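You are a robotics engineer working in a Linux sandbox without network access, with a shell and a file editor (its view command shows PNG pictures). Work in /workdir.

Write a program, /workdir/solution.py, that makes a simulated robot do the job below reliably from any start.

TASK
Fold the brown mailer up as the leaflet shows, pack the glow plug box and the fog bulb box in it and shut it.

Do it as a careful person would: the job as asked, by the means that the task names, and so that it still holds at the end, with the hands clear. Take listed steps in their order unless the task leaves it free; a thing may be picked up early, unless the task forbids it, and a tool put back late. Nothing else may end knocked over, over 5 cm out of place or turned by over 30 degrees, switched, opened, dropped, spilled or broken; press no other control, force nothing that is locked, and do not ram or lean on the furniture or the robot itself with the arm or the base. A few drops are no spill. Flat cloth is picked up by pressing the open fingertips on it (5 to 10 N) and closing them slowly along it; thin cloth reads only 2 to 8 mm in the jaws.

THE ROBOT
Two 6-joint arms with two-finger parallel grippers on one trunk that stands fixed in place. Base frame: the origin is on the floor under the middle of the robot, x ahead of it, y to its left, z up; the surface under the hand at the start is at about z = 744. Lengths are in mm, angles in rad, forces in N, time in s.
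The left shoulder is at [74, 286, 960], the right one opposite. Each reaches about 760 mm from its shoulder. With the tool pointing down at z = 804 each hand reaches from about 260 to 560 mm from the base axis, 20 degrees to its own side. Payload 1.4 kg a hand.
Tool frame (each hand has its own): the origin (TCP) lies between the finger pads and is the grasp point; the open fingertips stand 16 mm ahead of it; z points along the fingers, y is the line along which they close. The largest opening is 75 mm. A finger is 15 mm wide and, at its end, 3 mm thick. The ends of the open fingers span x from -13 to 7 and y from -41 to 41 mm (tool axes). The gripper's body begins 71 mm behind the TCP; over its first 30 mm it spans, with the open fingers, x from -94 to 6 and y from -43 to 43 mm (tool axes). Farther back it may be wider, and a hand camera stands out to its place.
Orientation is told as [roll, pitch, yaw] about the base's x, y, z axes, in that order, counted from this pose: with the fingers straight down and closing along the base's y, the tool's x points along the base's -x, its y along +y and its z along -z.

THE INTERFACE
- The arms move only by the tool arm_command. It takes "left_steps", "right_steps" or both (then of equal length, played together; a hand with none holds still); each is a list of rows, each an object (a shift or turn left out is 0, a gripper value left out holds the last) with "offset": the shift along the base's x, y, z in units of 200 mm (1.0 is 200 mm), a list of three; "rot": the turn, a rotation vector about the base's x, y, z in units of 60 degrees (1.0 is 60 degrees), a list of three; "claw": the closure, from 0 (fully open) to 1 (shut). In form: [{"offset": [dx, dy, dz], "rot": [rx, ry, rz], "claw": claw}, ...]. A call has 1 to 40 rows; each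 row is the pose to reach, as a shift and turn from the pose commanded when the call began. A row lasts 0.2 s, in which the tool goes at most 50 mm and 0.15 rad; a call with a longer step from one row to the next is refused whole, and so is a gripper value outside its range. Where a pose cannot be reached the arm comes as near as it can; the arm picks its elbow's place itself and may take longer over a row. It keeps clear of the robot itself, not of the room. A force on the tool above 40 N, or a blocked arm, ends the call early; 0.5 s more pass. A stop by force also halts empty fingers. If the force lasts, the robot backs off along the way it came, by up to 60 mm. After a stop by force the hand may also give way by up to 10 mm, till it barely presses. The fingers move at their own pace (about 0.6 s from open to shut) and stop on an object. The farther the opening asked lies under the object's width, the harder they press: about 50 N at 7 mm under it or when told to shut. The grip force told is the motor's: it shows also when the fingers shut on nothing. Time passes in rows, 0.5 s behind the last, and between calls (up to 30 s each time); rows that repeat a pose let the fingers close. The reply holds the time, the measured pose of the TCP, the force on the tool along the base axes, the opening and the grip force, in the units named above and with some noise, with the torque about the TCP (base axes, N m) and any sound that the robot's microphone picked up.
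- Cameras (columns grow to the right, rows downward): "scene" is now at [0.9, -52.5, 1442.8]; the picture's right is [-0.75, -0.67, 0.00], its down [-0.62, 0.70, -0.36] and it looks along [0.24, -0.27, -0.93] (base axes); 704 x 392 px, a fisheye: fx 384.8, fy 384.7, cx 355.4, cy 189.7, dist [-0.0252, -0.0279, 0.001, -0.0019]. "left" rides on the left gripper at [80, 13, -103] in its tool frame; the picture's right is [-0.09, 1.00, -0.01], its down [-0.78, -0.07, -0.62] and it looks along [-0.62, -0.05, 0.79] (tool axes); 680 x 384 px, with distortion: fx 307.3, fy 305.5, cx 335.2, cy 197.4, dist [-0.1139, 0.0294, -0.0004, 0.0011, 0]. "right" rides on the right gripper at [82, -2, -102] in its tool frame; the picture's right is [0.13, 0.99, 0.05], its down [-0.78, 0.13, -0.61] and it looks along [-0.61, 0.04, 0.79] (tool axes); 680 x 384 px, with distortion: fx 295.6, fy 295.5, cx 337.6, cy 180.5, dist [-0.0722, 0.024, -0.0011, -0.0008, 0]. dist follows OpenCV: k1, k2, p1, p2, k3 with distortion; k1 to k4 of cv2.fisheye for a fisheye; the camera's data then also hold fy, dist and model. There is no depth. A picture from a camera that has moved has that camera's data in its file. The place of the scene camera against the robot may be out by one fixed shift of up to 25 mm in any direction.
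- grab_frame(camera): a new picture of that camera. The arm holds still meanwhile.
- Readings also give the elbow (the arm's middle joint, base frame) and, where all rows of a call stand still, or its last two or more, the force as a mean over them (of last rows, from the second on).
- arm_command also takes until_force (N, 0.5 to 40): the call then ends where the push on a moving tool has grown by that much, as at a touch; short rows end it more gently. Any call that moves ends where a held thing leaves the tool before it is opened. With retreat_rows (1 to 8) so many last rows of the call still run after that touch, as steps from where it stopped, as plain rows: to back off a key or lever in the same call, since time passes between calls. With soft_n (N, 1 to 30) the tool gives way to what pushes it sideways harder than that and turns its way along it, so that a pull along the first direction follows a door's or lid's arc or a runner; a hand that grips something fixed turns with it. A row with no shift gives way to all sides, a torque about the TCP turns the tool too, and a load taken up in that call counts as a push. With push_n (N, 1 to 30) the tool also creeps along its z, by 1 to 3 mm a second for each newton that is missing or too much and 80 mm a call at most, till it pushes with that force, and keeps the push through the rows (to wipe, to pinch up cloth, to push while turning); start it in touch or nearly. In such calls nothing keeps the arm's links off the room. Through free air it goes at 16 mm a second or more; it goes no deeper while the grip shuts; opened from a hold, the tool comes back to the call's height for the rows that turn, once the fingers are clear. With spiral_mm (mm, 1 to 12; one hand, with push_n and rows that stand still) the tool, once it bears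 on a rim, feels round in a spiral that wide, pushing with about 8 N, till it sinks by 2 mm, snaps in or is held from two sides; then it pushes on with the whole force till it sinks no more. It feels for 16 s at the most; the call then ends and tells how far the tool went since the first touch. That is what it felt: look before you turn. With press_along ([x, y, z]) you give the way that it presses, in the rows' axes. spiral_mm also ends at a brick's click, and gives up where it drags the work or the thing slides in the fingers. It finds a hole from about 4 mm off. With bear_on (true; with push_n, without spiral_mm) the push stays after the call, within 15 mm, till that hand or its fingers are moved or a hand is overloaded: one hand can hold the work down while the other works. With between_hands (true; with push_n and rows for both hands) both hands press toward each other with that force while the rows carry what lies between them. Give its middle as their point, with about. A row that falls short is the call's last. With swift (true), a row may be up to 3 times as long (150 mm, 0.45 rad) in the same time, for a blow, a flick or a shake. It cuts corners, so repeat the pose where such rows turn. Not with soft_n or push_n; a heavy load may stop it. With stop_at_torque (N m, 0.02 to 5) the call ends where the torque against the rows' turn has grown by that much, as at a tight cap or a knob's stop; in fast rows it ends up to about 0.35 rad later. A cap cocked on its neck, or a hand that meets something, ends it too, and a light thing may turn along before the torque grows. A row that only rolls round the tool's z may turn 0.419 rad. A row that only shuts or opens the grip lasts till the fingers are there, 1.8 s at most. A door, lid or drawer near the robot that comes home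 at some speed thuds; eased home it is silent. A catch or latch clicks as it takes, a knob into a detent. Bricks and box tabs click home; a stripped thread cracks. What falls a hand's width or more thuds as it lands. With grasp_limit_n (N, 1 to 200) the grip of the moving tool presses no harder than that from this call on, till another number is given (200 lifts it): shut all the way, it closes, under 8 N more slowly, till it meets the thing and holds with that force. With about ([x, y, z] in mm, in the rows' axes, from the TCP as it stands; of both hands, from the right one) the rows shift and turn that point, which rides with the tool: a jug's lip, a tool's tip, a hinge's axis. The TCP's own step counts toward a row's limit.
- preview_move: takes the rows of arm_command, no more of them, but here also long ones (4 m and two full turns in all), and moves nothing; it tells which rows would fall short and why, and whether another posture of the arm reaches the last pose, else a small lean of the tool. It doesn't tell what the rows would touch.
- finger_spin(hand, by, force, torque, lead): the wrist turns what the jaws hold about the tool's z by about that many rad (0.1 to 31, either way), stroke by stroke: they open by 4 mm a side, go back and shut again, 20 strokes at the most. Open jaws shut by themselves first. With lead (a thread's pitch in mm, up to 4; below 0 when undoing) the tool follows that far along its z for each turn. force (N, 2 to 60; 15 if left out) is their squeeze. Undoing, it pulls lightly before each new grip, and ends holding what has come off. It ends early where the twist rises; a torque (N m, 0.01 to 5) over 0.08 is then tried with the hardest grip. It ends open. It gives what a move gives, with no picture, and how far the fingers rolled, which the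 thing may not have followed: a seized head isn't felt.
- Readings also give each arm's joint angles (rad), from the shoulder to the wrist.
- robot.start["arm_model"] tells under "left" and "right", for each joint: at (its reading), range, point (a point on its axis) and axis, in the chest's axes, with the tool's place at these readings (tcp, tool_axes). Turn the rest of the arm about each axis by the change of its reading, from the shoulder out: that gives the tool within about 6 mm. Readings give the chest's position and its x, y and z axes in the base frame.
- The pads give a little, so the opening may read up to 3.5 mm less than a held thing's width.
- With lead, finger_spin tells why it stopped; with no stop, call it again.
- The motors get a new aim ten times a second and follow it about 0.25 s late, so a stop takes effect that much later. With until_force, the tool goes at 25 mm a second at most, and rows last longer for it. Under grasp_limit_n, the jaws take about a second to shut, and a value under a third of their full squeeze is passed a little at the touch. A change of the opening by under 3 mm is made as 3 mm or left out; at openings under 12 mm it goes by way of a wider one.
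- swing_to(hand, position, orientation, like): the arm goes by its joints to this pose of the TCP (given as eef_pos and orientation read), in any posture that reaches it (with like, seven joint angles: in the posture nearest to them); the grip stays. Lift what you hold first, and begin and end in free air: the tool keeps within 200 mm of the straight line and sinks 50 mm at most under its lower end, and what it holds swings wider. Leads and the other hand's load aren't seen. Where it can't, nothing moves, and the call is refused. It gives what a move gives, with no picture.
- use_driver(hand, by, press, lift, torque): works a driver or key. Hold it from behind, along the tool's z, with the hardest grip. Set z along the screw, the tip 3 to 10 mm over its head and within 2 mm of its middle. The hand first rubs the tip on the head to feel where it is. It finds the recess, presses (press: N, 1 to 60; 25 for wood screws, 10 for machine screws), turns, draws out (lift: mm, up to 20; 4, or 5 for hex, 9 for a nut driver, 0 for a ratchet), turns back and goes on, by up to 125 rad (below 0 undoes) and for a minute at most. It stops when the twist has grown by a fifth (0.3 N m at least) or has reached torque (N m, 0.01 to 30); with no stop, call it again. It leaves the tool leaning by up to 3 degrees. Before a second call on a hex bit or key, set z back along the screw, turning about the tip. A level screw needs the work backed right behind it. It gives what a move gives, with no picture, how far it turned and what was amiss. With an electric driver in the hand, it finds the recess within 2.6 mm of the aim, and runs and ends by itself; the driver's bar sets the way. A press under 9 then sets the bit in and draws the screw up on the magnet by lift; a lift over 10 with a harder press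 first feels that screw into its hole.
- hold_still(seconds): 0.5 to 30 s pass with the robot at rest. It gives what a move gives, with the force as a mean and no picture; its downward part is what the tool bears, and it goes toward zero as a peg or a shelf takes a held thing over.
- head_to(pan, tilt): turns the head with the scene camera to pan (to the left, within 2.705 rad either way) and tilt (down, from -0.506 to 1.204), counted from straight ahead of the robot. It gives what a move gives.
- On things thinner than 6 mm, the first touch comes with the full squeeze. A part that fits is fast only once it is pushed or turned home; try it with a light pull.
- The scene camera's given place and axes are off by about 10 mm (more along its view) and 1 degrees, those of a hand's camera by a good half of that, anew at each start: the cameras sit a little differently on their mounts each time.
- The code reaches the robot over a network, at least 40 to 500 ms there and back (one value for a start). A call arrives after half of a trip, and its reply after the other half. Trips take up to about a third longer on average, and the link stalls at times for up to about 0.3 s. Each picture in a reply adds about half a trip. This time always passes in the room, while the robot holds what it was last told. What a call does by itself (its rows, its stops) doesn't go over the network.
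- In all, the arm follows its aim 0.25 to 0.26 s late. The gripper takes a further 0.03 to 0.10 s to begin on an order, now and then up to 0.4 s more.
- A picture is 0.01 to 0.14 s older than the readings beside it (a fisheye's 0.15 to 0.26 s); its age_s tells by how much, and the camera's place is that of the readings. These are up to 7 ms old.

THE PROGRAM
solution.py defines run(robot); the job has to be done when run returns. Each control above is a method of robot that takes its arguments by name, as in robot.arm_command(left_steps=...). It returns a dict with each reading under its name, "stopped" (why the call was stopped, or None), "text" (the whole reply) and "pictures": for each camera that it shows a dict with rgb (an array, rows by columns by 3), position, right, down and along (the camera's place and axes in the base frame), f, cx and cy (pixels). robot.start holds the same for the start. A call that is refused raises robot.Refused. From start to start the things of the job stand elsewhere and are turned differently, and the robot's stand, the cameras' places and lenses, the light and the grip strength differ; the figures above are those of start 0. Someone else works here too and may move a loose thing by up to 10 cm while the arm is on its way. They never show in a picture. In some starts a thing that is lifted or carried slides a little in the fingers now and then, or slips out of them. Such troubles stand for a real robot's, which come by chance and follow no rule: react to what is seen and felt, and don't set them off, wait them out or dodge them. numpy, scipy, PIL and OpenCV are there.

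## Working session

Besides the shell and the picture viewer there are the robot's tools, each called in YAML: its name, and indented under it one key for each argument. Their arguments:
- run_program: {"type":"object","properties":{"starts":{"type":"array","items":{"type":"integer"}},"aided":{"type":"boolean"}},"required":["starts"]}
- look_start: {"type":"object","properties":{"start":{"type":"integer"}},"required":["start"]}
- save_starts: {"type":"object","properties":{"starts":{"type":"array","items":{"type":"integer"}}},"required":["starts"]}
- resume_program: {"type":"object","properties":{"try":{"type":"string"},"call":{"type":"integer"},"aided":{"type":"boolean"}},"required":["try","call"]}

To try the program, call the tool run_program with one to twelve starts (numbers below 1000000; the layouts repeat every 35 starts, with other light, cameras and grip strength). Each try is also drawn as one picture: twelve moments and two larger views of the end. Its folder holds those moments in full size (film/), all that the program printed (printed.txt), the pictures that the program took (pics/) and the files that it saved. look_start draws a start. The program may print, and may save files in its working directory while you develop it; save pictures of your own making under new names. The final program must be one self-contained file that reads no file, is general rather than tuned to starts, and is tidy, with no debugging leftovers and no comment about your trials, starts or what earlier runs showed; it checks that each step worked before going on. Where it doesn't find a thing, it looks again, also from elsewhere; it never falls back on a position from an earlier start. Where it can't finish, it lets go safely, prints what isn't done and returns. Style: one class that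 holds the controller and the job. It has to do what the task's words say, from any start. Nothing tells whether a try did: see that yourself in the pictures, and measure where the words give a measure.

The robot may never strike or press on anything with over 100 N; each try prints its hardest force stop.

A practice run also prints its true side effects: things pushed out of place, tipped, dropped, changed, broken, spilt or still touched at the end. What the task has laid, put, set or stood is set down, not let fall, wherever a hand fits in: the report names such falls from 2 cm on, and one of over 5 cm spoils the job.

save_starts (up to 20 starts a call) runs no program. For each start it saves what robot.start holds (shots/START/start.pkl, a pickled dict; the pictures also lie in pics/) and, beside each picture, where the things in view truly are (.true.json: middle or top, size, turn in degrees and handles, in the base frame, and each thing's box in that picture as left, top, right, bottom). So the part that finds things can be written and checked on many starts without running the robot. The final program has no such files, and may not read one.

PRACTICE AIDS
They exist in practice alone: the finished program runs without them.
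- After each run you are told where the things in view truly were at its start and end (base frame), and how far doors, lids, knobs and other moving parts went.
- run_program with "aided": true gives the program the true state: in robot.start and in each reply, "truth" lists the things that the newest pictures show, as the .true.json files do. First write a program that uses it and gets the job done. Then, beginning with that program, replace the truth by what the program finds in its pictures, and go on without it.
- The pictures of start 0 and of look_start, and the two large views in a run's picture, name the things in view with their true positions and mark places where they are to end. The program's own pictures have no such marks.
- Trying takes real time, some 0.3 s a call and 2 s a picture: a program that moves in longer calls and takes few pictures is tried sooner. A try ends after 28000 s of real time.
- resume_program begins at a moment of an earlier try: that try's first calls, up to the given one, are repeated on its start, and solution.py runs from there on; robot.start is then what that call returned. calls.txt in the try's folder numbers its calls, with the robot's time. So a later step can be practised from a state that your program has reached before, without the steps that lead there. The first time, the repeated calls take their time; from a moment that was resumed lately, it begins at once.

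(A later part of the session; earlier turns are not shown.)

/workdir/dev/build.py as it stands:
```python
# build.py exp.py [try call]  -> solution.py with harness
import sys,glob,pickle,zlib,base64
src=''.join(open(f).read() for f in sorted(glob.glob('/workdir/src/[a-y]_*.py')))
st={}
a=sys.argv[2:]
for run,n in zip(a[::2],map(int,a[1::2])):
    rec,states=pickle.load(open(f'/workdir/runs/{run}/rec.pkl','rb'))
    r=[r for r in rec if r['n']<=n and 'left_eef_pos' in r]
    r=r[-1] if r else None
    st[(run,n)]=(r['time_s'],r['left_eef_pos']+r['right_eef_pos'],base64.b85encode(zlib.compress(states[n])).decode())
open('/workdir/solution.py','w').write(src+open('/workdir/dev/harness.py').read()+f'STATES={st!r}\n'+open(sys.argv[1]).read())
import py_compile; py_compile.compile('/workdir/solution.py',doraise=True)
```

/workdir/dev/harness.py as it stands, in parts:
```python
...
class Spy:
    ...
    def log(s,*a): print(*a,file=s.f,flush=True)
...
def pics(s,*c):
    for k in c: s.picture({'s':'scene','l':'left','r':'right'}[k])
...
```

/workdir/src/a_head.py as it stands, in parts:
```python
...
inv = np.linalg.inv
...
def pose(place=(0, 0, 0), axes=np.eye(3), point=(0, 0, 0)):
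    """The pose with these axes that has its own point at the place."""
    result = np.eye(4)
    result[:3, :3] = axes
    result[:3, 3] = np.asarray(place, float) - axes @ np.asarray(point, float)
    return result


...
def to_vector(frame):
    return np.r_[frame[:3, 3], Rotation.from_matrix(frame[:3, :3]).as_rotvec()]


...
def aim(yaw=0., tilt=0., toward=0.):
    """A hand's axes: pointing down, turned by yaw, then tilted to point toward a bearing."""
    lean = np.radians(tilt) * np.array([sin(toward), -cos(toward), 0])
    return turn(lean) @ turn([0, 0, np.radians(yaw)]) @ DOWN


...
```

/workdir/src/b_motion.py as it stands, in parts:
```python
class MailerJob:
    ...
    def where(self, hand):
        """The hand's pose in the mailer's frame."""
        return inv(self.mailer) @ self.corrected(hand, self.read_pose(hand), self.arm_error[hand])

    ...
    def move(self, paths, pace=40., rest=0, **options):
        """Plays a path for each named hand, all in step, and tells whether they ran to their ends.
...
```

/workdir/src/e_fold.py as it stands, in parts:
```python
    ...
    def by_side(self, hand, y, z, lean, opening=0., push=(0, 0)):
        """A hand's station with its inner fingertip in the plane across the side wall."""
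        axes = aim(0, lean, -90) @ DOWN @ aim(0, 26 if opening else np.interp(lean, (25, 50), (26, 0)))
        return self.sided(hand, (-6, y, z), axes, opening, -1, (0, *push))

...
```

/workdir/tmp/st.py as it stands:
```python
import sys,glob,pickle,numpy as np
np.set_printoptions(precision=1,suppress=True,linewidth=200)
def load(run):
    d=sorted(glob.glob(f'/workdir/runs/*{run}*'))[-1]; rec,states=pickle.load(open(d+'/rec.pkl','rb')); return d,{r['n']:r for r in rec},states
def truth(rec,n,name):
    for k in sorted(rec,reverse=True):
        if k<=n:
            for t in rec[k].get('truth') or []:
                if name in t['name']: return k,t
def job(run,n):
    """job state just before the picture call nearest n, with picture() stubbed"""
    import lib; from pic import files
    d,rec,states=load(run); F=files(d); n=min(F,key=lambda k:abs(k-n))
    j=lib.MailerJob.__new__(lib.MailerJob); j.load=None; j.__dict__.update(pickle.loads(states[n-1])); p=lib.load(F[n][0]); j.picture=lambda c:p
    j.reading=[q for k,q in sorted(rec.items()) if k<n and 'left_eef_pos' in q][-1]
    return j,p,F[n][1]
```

```bash
cd /workdir && sed -i 's/ l\\(-1?\\d 85 31\\)/ l\\(-1?\\d 8\\d 3\\d\\)/' tmp/roll.py && python3 tmp/roll.py 084 085 086 088 089 095
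```

```text
084_78 B  -  F86.9 e90.5 91.0 t99.3 | t69.7 w8.3 x -3 z12 | B91.4 F85.0 | B91.5 F84.4 t81.4 i99.1 w18 z 6 c2
085_78 B  -  F88.1 e89.7 128.1 t25.7 | t19.9 w37.2 x -5 z49 | B91.6 F88.8 | B90.4 F87.9 t 3.3 i111.6 w36 z47 c0
088_42 B89.9 F87.1 e90.7 91.4 t98.5 | t70.5 w8.3 x  2 z15 | B89.9 F85.5 | B90.0 F84.7 t87.6 i93.0 w15 z 8 c2
088_44 B  -  F86.8 e91.2 91.5 t67.2 | t63.4 w8.4 x -1 z14 | B91.6 F86.5 | B91.5 F86.4 t68.1 i111.9 w13 z 7 c0
088_45 B  -  F86.9 e90.8 92.2 t71.8 | t67.4 w8.3 x -2 z13 | B91.6 F86.5 | B91.4 F86.1 t73.2 i107.0 w15 z 6 c0
088_48 B91.3 F87.1 e90.0 90.0 t98.2 | t71.0 w8.4 x -1 z14 | B91.2 F85.3 | B91.3 F84.5 t85.8 i94.8 w16 z 9 c2
088_50 B91.5 F86.7 e90.8 90.8 t99.1 | t71.8 w8.4 x -1 z15 | B91.3 F82.8 | B91.5 F83.1 t80.9 i99.6 w16 z 9 c2
088_51 B  -  F87.0 e90.9 90.1 t98.6 | t70.3 w8.5 x -3 z15 | B90.5 F84.4 | B90.7 F83.4 t83.1 i97.5 w17 z 9 c2
088_52 B91.6 F85.1 e91.7 91.0 t73.3 | t67.5 w8.4 x  5 z13 | B91.5 F84.5 | B91.5 F84.2 t80.2 i100.2 w14 z 5 c2
088_53 B91.6 F85.9 e89.8 91.7 t74.2 | t67.6 w8.6 x  6 z15 | B91.6 F85.4 | B91.5 F85.0 t79.1 i101.3 w14 z 6 c0
089_44 B  -  F90.9 e91.0 91.3 t98.6 | t69.7 w8.4 x -1 z15 | B90.6 F90.3 | B90.8 F90.0 t88.7 i91.9 w15 z 9 c2
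095_40 B91.6 F89.6 e91.1 94.0 t67.8 | t64.6 w8.4 x -8 z11 | B91.5 F89.2 | B91.4 F88.9 t67.8 i112.0 w16 z 6 c0
095_47 B  -  F91.1 e90.2 90.1 t98.8 | t70.4 w16.9 x -1 z11 | B88.4 F90.5 | B88.4 F90.0 t73.0 i107.2 w8 z14 c0
095_51 B  -  F91.4 e90.6 90.4 t99.5 | t70.8 w8.5 x -1 z15 | B90.1 F87.7 | B90.2 F86.8 t90.5 i90.1 w16 z 9 c2
095_54 B91.4 F91.6 e89.7   -  t69.2 | t67.5 w8.4 x -2 z13 | B91.2 F91.2 | B91.3 F90.9 t78.3 i102.0 w15 z 7 c0
095_55 B  -  F91.4 e89.7 92.3 t97.7 | t70.3 w8.6 x -1 z15 | B89.8 F89.9 | B89.9 F88.9 t89.1 i91.5 w16 z10 c2
095_56 B90.3 F91.4 e90.5 91.8 t98.4 | t69.8 w8.5 x -2 z13 | B90.2 F91.1 | B90.3 F90.7 t80.1 i100.3 w15 z 7 c2
095_58 B  -  F91.4 e89.9 91.5 t90.9 | t69.0 w8.4 x -1 z14 | B86.1 F91.1 | B86.3 F91.1 t83.0 i97.5 w14 z 6 c2
095_59 B  -  F91.1 e91.1 91.8 t98.5 | t69.0 w8.2 x  1 z14 | B89.4 F90.7 | B89.5 F90.3 t85.2 i95.4 w16 z 6 c2
095_60 B91.7 F91.2 e91.1   -  t66.7 | t66.1 w8.4 x -1 z14 | B91.5 F90.8 | B91.4 F90.4 t70.8 i109.3 w15 z 8 c0
```

```bash
cd /workdir; cat > tmp/e.py <<'EOF'
class Dev(MailerJob):
    def main(s):
        h='left'
        def st(*seq): s.move({h:[s.by_side(h,y,13,-lean,push=(0,-12)) for y,lean in seq]},pace=6); T=s.robot.T; log('   ',*['%s %.1f'%(k,T[k]['now']) for k in('back wall','front wall','left wall top','left inner wall') if k in s.robot.fresh],s.clicks)
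        st((95,0),(95,0),(110,7),(115,26),(115,26))
        for back in (0,-8,-14):
            st((105,13),(95+back,back),(95+back,back))
            st((95,0),(110,7),(115,26),(115,26))
EOF
python3 dev/build.py tmp/e.py 095_start60 233
```

```text
(no output)
```

resume_program:
  try: "095_start60"
  call: 233
  aided: true

```text
start 60: the program ran to its end; ended at 627 s after 7 calls; force stops 0; side effects: pk mailer is still touched; pk mailer left side is still touched; pk mailer left inner is still touched; picture: runs/096_start60/film.png
truly, at the start (base frame, mm): brown mailer middle [363.0, 59.0, 735.0], turned -44.0 degrees; glow plug box middle [365.0, 366.0, 747.0], turned -4.0 degrees; brown mailer inside top [366.0, 62.0, 737.0], turned -44.0 degrees; fog bulb box middle [421.0, -236.0, 749.0], turned -159.0 degrees; brown mailer front wall middle [305.0, 0.0, 735.0], turned to 0.0 degrees (shut 90.0, open 0.0); brown mailer left front ear middle [220.0, 84.0, 735.0], turned to -0.0 degrees (shut 90.0, open 0.0); brown mailer right front ear middle [392.0, -83.0, 735.0], turned to -0.0 degrees (shut 90.0, open 0.0); brown mailer left back ear middle [334.0, 201.0, 735.0], turned to 0.0 degrees (shut 90.0, open 0.0); brown mailer left lid wing middle [402.0, 252.0, 735.0], turned to 0.0 degrees (shut 90.0, open 0.0); brown mailer left outer wall middle [273.0, 146.0, 735.0], turned to -0.0 degrees (shut 90.0, open 0.0); brown mailer right outer wall middle [452.0, -28.0, 735.0], turned to -0.0 degrees (shut 90.0, open 0.0); brown mailer left wall top middle [252.0, 167.0, 735.0], turned to 0.0 degrees (shut 90.0, open 0.0); brown mailer left inner wall middle [231.0, 187.0, 735.0], turned to 0.0 degrees (shut 90.0, open 0.0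); brown mailer right wall top middle [474.0, -49.0, 735.0], turned to 0.0 degrees (shut 90.0, open 0.0); brown mailer back wall middle [421.0, 119.0, 735.0], turned to -0.0 degrees (shut 90.0, open 0.0); brown mailer right inner wall middle [495.0, -69.0, 735.0], turned to 0.0 degrees (shut 90.0, open 0.0)
truly, at the end (base frame, mm): brown mailer middle [434.0, -44.0, 735.0], turned -90.0 degrees; glow plug box middle [351.0, 385.0, 747.0], turned -1.0 degrees; brown mailer inside top [438.0, -44.0, 737.0], turned -90.0 degrees; fog bulb box middle [349.0, -397.0, 749.0], turned 179.0 degrees; brown mailer left outer wall middle [434.0, 54.0, 762.0], turned to 90.6 degrees (shut 90.0, open 0.0); brown mailer left inner wall middle [434.0, 48.0, 765.0], turned to 111.9 degrees (shut 90.0, open 0.0); brown mailer left wall top middle [434.0, 51.0, 790.0], turned to 68.0 degrees (shut 90.0, open 0.0); brown mailer left back ear middle [465.0, 51.0, 760.0], turned to 90.0 degrees (shut 90.0, open 0.0); brown mailer right inner wall middle [434.0, -211.0, 786.0], turned to 0.4 degrees (shut 90.0, open 0.0); brown mailer front wall middle [377.0, -44.0, 762.0], turned to 88.3 degrees (shut 90.0, open 0.0); brown mailer right wall top middle [434.0, -188.0, 769.0], turned to 0.4 degrees (shut 90.0, open 0.0); brown mailer back wall middle [490.0, -44.0, 762.0], turned to 91.0 degrees (shut 90.0, open 0.0); brown mailer left lid wing middle [503.0, 63.0, 843.0], turned to 0.3 degrees (shut 90.0, open 0.0); brown mailer right lid wing middle [503.0, -150.0, 843.0], turned to 0.1 degrees (shut 90.0, open 0.0); brown mailer right outer wall middle [434.0, -164.0, 751.0], turned to 36.0 degrees (shut 90.0, open 0.0); brown mailer right front ear middle [401.0, -138.0, 761.0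], turned to 90.3 degrees (shut 90.0, open 0.0)
truly, parts that move: brown mailer front wall turns from 90 (shut) to 0 (open) degrees: 0 at the start, 0 to 92.1 on the way, 88.3 at the end; brown mailer left front ear turns from 90 (shut) to 0 (open) degrees: -0 at the start, -0 to 172 on the way, 90.1 at the end; brown mailer right front ear turns from 90 (shut) to 0 (open) degrees: -0 at the start, -0 to 172 on the way, 90.3 at the end; brown mailer left back ear turns from 90 (shut) to 0 (open) degrees: 0 at the start, -1.3 to 172 on the way, 90 at the end; brown mailer left lid wing turns from 90 (shut) to 0 (open) degrees: 0 at the start, 0 to 0.4 on the way, 0.3 at the end; brown mailer left outer wall turns from 90 (shut) to 0 (open) degrees: -0 at the start, -0 to 90.6 on the way, 90.6 at the end; brown mailer right outer wall turns from 90 (shut) to 0 (open) degrees: -0 at the start, -0.1 to 86.8 on the way, 36 at the end; brown mailer left wall top turns from 90 (shut) to 0 (open) degrees: 0 at the start, 0 to 70.8 on the way, 68 at the end
```

```bash
cd /workdir && cut -c1-130 $(ls -d runs/* | tail -1)/log.txt; python3 tmp/lg.py 095_start48 185 205 | cut -c1-170; grep -B3 -A6 SETBACK runs/095_start51/log.txt | grep 'look\|SETB' | cut -c1-200
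```

```text
from 095_start60 233
234 l(-21 105 1) e(16.9 -33.3 7.1) F(-3 8 24) w15 M(-9 -34 2|0/0) B=91 F=90 lbe=90 lfe=90 liw=109 low=91 lwt=71 row=32
    back wall 91.4 front wall 90.4 left wall top 70.8 left inner wall 109.2 0
235 l(-28 103 3) e(17.0 -8.8 6.2) F(3 -3 3) w8 M(-24 -8 4|-2/1) B=91 F=90 lbe=90 lfe=90 liw=118 low=90 lwt=61 L=-15
    back wall 91.2 front wall 89.5 left wall top 61.2 left inner wall 118.5 0
236 l(-21 105 1) e(17.7 -34.8 6.9) F(-3 8 23) w15 M(-8 -35 2|0/0) B=91 F=89 lbe=90 lfe=90 liw=111 low=91 lwt=69 row=34
    back wall 91.2 front wall 89.4 left wall top 69.2 left inner wall 110.8 0
237 l(-30 100 1) e(20.5 -10.7 8.0) F(3 -3 3) w8 M(-22 -12 15|-2/8) B=91 F=89 lbe=90 lfe=90 liw=120 low=90 lwt=60 row=34
    back wall 91.1 front wall 89.0 left wall top 59.8 left inner wall 119.7 0
238 l(-21 105 1) e(18.2 -35.4 7.1) F(-2 8 24) w15 M(-8 -36 2|0/0) B=91 F=89 lbe=90 lfe=90 liw=112 low=91 lwt=68 row=35
    back wall 91.1 front wall 88.9 left wall top 68.4 left inner wall 111.5 0
239 l(-31 98 -1) e(22.3 -10.4 9.5) F(2 -1 5) w8 M(-21 -14 24|-2/12) B=91 F=88 lbe=90 lfe=90 liw=120 low=90 lwt=60 rfe=90 row=35
    back wall 90.9 front wall 88.5 left wall top 59.7 left inner wall 119.8 0
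240 l(-21 105 1) e(17.6 -36.1 7.0) F(-0 8 22) w15 M(-8 -37 2|0/0) B=91 F=88 lbe=90 lfe=90 liw=112 low=91 lwt=68 row=36
    back wall 91.0 front wall 88.3 left wall top 68.1 left inner wall 111.9 0
t= 626.6
186 l(-54 94 112) w34 M(15 1 2|-2/0) B=68 F=50 lfe=91 low=36 L=3 rfe=52
187 l(-195 400 223) w72
188 r(-195 -400 223) w74
189 look (445 -3|-3) u0.03 front:47
190 l(-102 61 63) w46 M(-5 4 2|1/0) lbe=89
191 l(-71 61 24) w2 M(-5 2 2|2/0) F=55
192 l(-57 61 27) w2 M(-7 1 2|2/0) F=87
193 l(-57 61 27)e(11 -3 2) w2 M(7 0 2|0/0) F=84
194 look (425 0|0) u0.19 ERR(-14 4|1) front:87
SETBACK the mailer is not seen as it should be
196 l(-53 93 112) w35 M(15 -1 2|-1/0) F=50
197 l(-195 400 223) w72
198 r(-195 -400 223) w74
199 look (445 -5|-2) u0.03 ERR left front ear:-7 front:45
200 l(-102 61 63)e(-5 2 -2) w48 M(-5 4 2|1/0)
201 l(-71 61 24) w2 F=55
202 l(-57 61 27) w2 M(-6 1 2|2/0) F=87
203 l(-57 61 27)e(10 -4 3) w2 M(6 -1 2|0/0) F=84
204 look (425 0|0) u0.19 ERR(-12 5|1) ERR left front ear:-7 front:87
SETBACK the mailer is not seen as it should be
339 look (434 -10|2) u0.00 lid:92
341 look (434 -10|2) u0.15
SETBACK the mailer is not seen as it should be
346 look (434 -11|2) u0.00 lid:56
```

```bash
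cd /workdir; cat > tmp/e.py <<'EOF'
class Dev(MailerJob):
    def main(s):
        h='left'
        def st(*seq): s.move({h:[s.by_side(h,y,13,-lean,push=(0,-12)) for y,lean in seq]},pace=6); T=s.robot.T; log('   ',*['%s %.1f'%(k,T[k]['now']) for k in('back wall','front wall','left wall top','left inner wall') if k in s.robot.fresh],s.clicks,'lean',to_vector(s.where(h)@inv(pose(axes=aim(0,26,0))))[3:]*57.3)
        st((95,0),(95,0))
        st((110,7),(112,14))
        st((114,20))
        for l in (26,32,38,44): st((115,l),(115,l))
        s.pics('l','s')
EOF
python3 dev/build.py tmp/e.py 095_start60 233
```

```text
(no output)
```

resume_program:
  try: "095_start60"
  call: 233
  aided: true

```text
start 60: the program ran to its end; ended at 616 s after 9 calls; force stops 0; side effects: pk mailer is still touched; pk mailer left side is still touched; pk mailer left inner is still touched; picture: runs/097_start60/film.png
truly, at the start (base frame, mm): brown mailer middle [363.0, 59.0, 735.0], turned -44.0 degrees; glow plug box middle [365.0, 366.0, 747.0], turned -4.0 degrees; brown mailer inside top [366.0, 62.0, 737.0], turned -44.0 degrees; fog bulb box middle [421.0, -236.0, 749.0], turned -159.0 degrees; brown mailer front wall middle [305.0, 0.0, 735.0], turned to 0.0 degrees (shut 90.0, open 0.0); brown mailer left front ear middle [220.0, 84.0, 735.0], turned to -0.0 degrees (shut 90.0, open 0.0); brown mailer right front ear middle [392.0, -83.0, 735.0], turned to -0.0 degrees (shut 90.0, open 0.0); brown mailer left back ear middle [334.0, 201.0, 735.0], turned to 0.0 degrees (shut 90.0, open 0.0); brown mailer left lid wing middle [402.0, 252.0, 735.0], turned to 0.0 degrees (shut 90.0, open 0.0); brown mailer left outer wall middle [273.0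, 146.0, 735.0], turned to -0.0 degrees (shut 90.0, open 0.0); brown mailer right outer wall middle [452.0, -28.0, 735.0], turned to -0.0 degrees (shut 90.0, open 0.0); brown mailer left wall top middle [252.0, 167.0, 735.0], turned to 0.0 degrees (shut 90.0, open 0.0); brown mailer left inner wall middle [231.0, 187.0, 735.0], turned to 0.0 degrees (shut 90.0, open 0.0); brown mailer right wall top middle [474.0, -49.0, 735.0], turned to 0.0 degrees (shut 90.0, open 0.0); brown mailer back wall middle [421.0, 119.0, 735.0], turned to -0.0 degrees (shut 90.0, open 0.0); brown mailer right inner wall middle [495.0, -69.0, 735.0], turned to 0.0 degrees (shut 90.0, open 0.0)
truly, at the end (base frame, mm): brown mailer middle [433.0, -44.0, 735.0], turned -90.0 degrees; glow plug box middle [351.0, 385.0, 747.0], turned -1.0 degrees; brown mailer inside top [437.0, -44.0, 737.0], turned -90.0 degrees; fog bulb box middle [349.0, -397.0, 749.0], turned 179.0 degrees; brown mailer left outer wall middle [433.0, 54.0, 762.0], turned to 90.7 degrees (shut 90.0, open 0.0); brown mailer left inner wall middle [433.0, 47.0, 765.0], turned to 112.0 degrees (shut 90.0, open 0.0); brown mailer left front ear middle [402.0, 51.0, 761.0], turned to 90.7 degrees (shut 90.0, open 0.0); brown mailer left wall top middle [433.0, 51.0, 790.0], turned to 67.1 degrees (shut 90.0, open 0.0); brown mailer right inner wall middle [432.0, -214.0, 782.0], turned to 0.8 degrees (shut 90.0, open 0.0); brown mailer front wall middle [376.0, -44.0, 762.0], turned to 89.8 degrees (shut 90.0, open 0.0); brown mailer right wall top middle [432.0, -190.0, 766.0], turned to 0.8 degrees (shut 90.0, open 0.0); brown mailer left lid wing middle [502.0, 62.0, 843.0], turned to 0.3 degrees (shut 90.0, open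 0.0); brown mailer back wall middle [489.0, -44.0, 762.0], turned to 91.3 degrees (shut 90.0, open 0.0); brown mailer right lid wing middle [501.0, -151.0, 843.0], turned to 0.1 degrees (shut 90.0, open 0.0); brown mailer right outer wall middle [432.0, -165.0, 750.0], turned to 32.3 degrees (shut 90.0, open 0.0); brown mailer right front ear middle [400.0, -138.0, 761.0], turned to 90.3 degrees (shut 90.0, open 0.0)
truly, parts that move: brown mailer front wall turns from 90 (shut) to 0 (open) degrees: 0 at the start, 0 to 90.8 on the way, 89.8 at the end; brown mailer left front ear turns from 90 (shut) to 0 (open) degrees: -0 at the start, -0 to 90.7 on the way, 90.7 at the end; brown mailer right front ear turns from 90 (shut) to 0 (open) degrees: -0 at the start, -0 to 90.3 on the way, 90.3 at the end; brown mailer left back ear turns from 90 (shut) to 0 (open) degrees: 0 at the start, 0 to 0 on the way, 0 at the end; brown mailer left lid wing turns from 90 (shut) to 0 (open) degrees: 0 at the start, 0 to 0.3 on the way, 0.3 at the end; brown mailer left outer wall turns from 90 (shut) to 0 (open) degrees: -0 at the start, -0 to 90.7 on the way, 90.7 at the end; brown mailer right outer wall turns from 90 (shut) to 0 (open) degrees: -0 at the start, -0 to 32.3 on the way, 32.3 at the end; brown mailer left wall top turns from 90 (shut) to 0 (open) degrees: 0 at the start, 0 to 71.5 on the way, 67.1 at the end
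```

```bash
cd /workdir && sed 's/ B=.*//' $(ls -d runs/* | tail -1)/log.txt
```

```text
from 095_start60 233
234 l(-28 103 3) e(14.6 -6.4 6.5) F(-2 0 8) w8 M(-24 -4 4|0/1)
    back wall 91.4 front wall 90.6 left wall top 66.4 left inner wall 113.5 0 lean [0.  1.4 0.4]
235 l(-24 110 4) e(17.2 -24.0 6.5) F(-2 6 11) w10 M(-16 -16 4|-1/1)
    back wall 91.4 front wall 90.3 left wall top 68.4 left inner wall 111.6 0 lean [5.4 1.1 1.2]
236 l(-22 108 3) e(17.4 -33.4 6.4) F(-0 6 16) w11 M(-12 -29 3|-1/0)
    back wall 91.5 front wall 90.3 left wall top 70.2 left inner wall 109.9 0 lean [7.  1.1 1.7]
237 l(-21 105 1) e(16.9 -35.2 7.1) F(-4 7 24) w15 M(-10 -36 2|0/0)
    back wall 91.4 front wall 90.3 left wall top 71.5 left inner wall 108.6 0 lean [11.4  1.2  2.2]
238 l(-19 101 -2) e(14.4 -29.1 8.1) F(-4 7 26) w20 M(-9 -37 2|0/0)
    back wall 91.4 front wall 90.2 left wall top 70.3 left inner wall 109.6 0 lean [18.   1.6  2.3]
239 l(-18 99 -6) e(11.4 -23.2 11.5) F(-2 4 32) w26 M(-9 -37 2|0/0)
    back wall 91.4 front wall 90.0 left wall top 68.8 left inner wall 110.7 0 lean [24.8  1.9  2.4]
240 l(-17 97 -9) e(10.7 -18.9 17.6) F(-4 3 38) w31 M(-9 -37 2|0/0)
    back wall 91.3 front wall 89.9 left wall top 67.2 left inner wall 111.8 0 lean [31.5  1.2  2.4]
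t= 614.6
```

```bash
cd /workdir && wc -l src/*.py
```

```text
  420 src/a_head.py
   96 src/a_track.py
  170 src/b_motion.py
  170 src/c_calib.py
  130 src/d_slide.py
  348 src/e_fold.py
  120 src/f_pack.py
  135 src/g_lid.py
   58 src/h_job.py
    4 src/z_run.py
 1651 total
```

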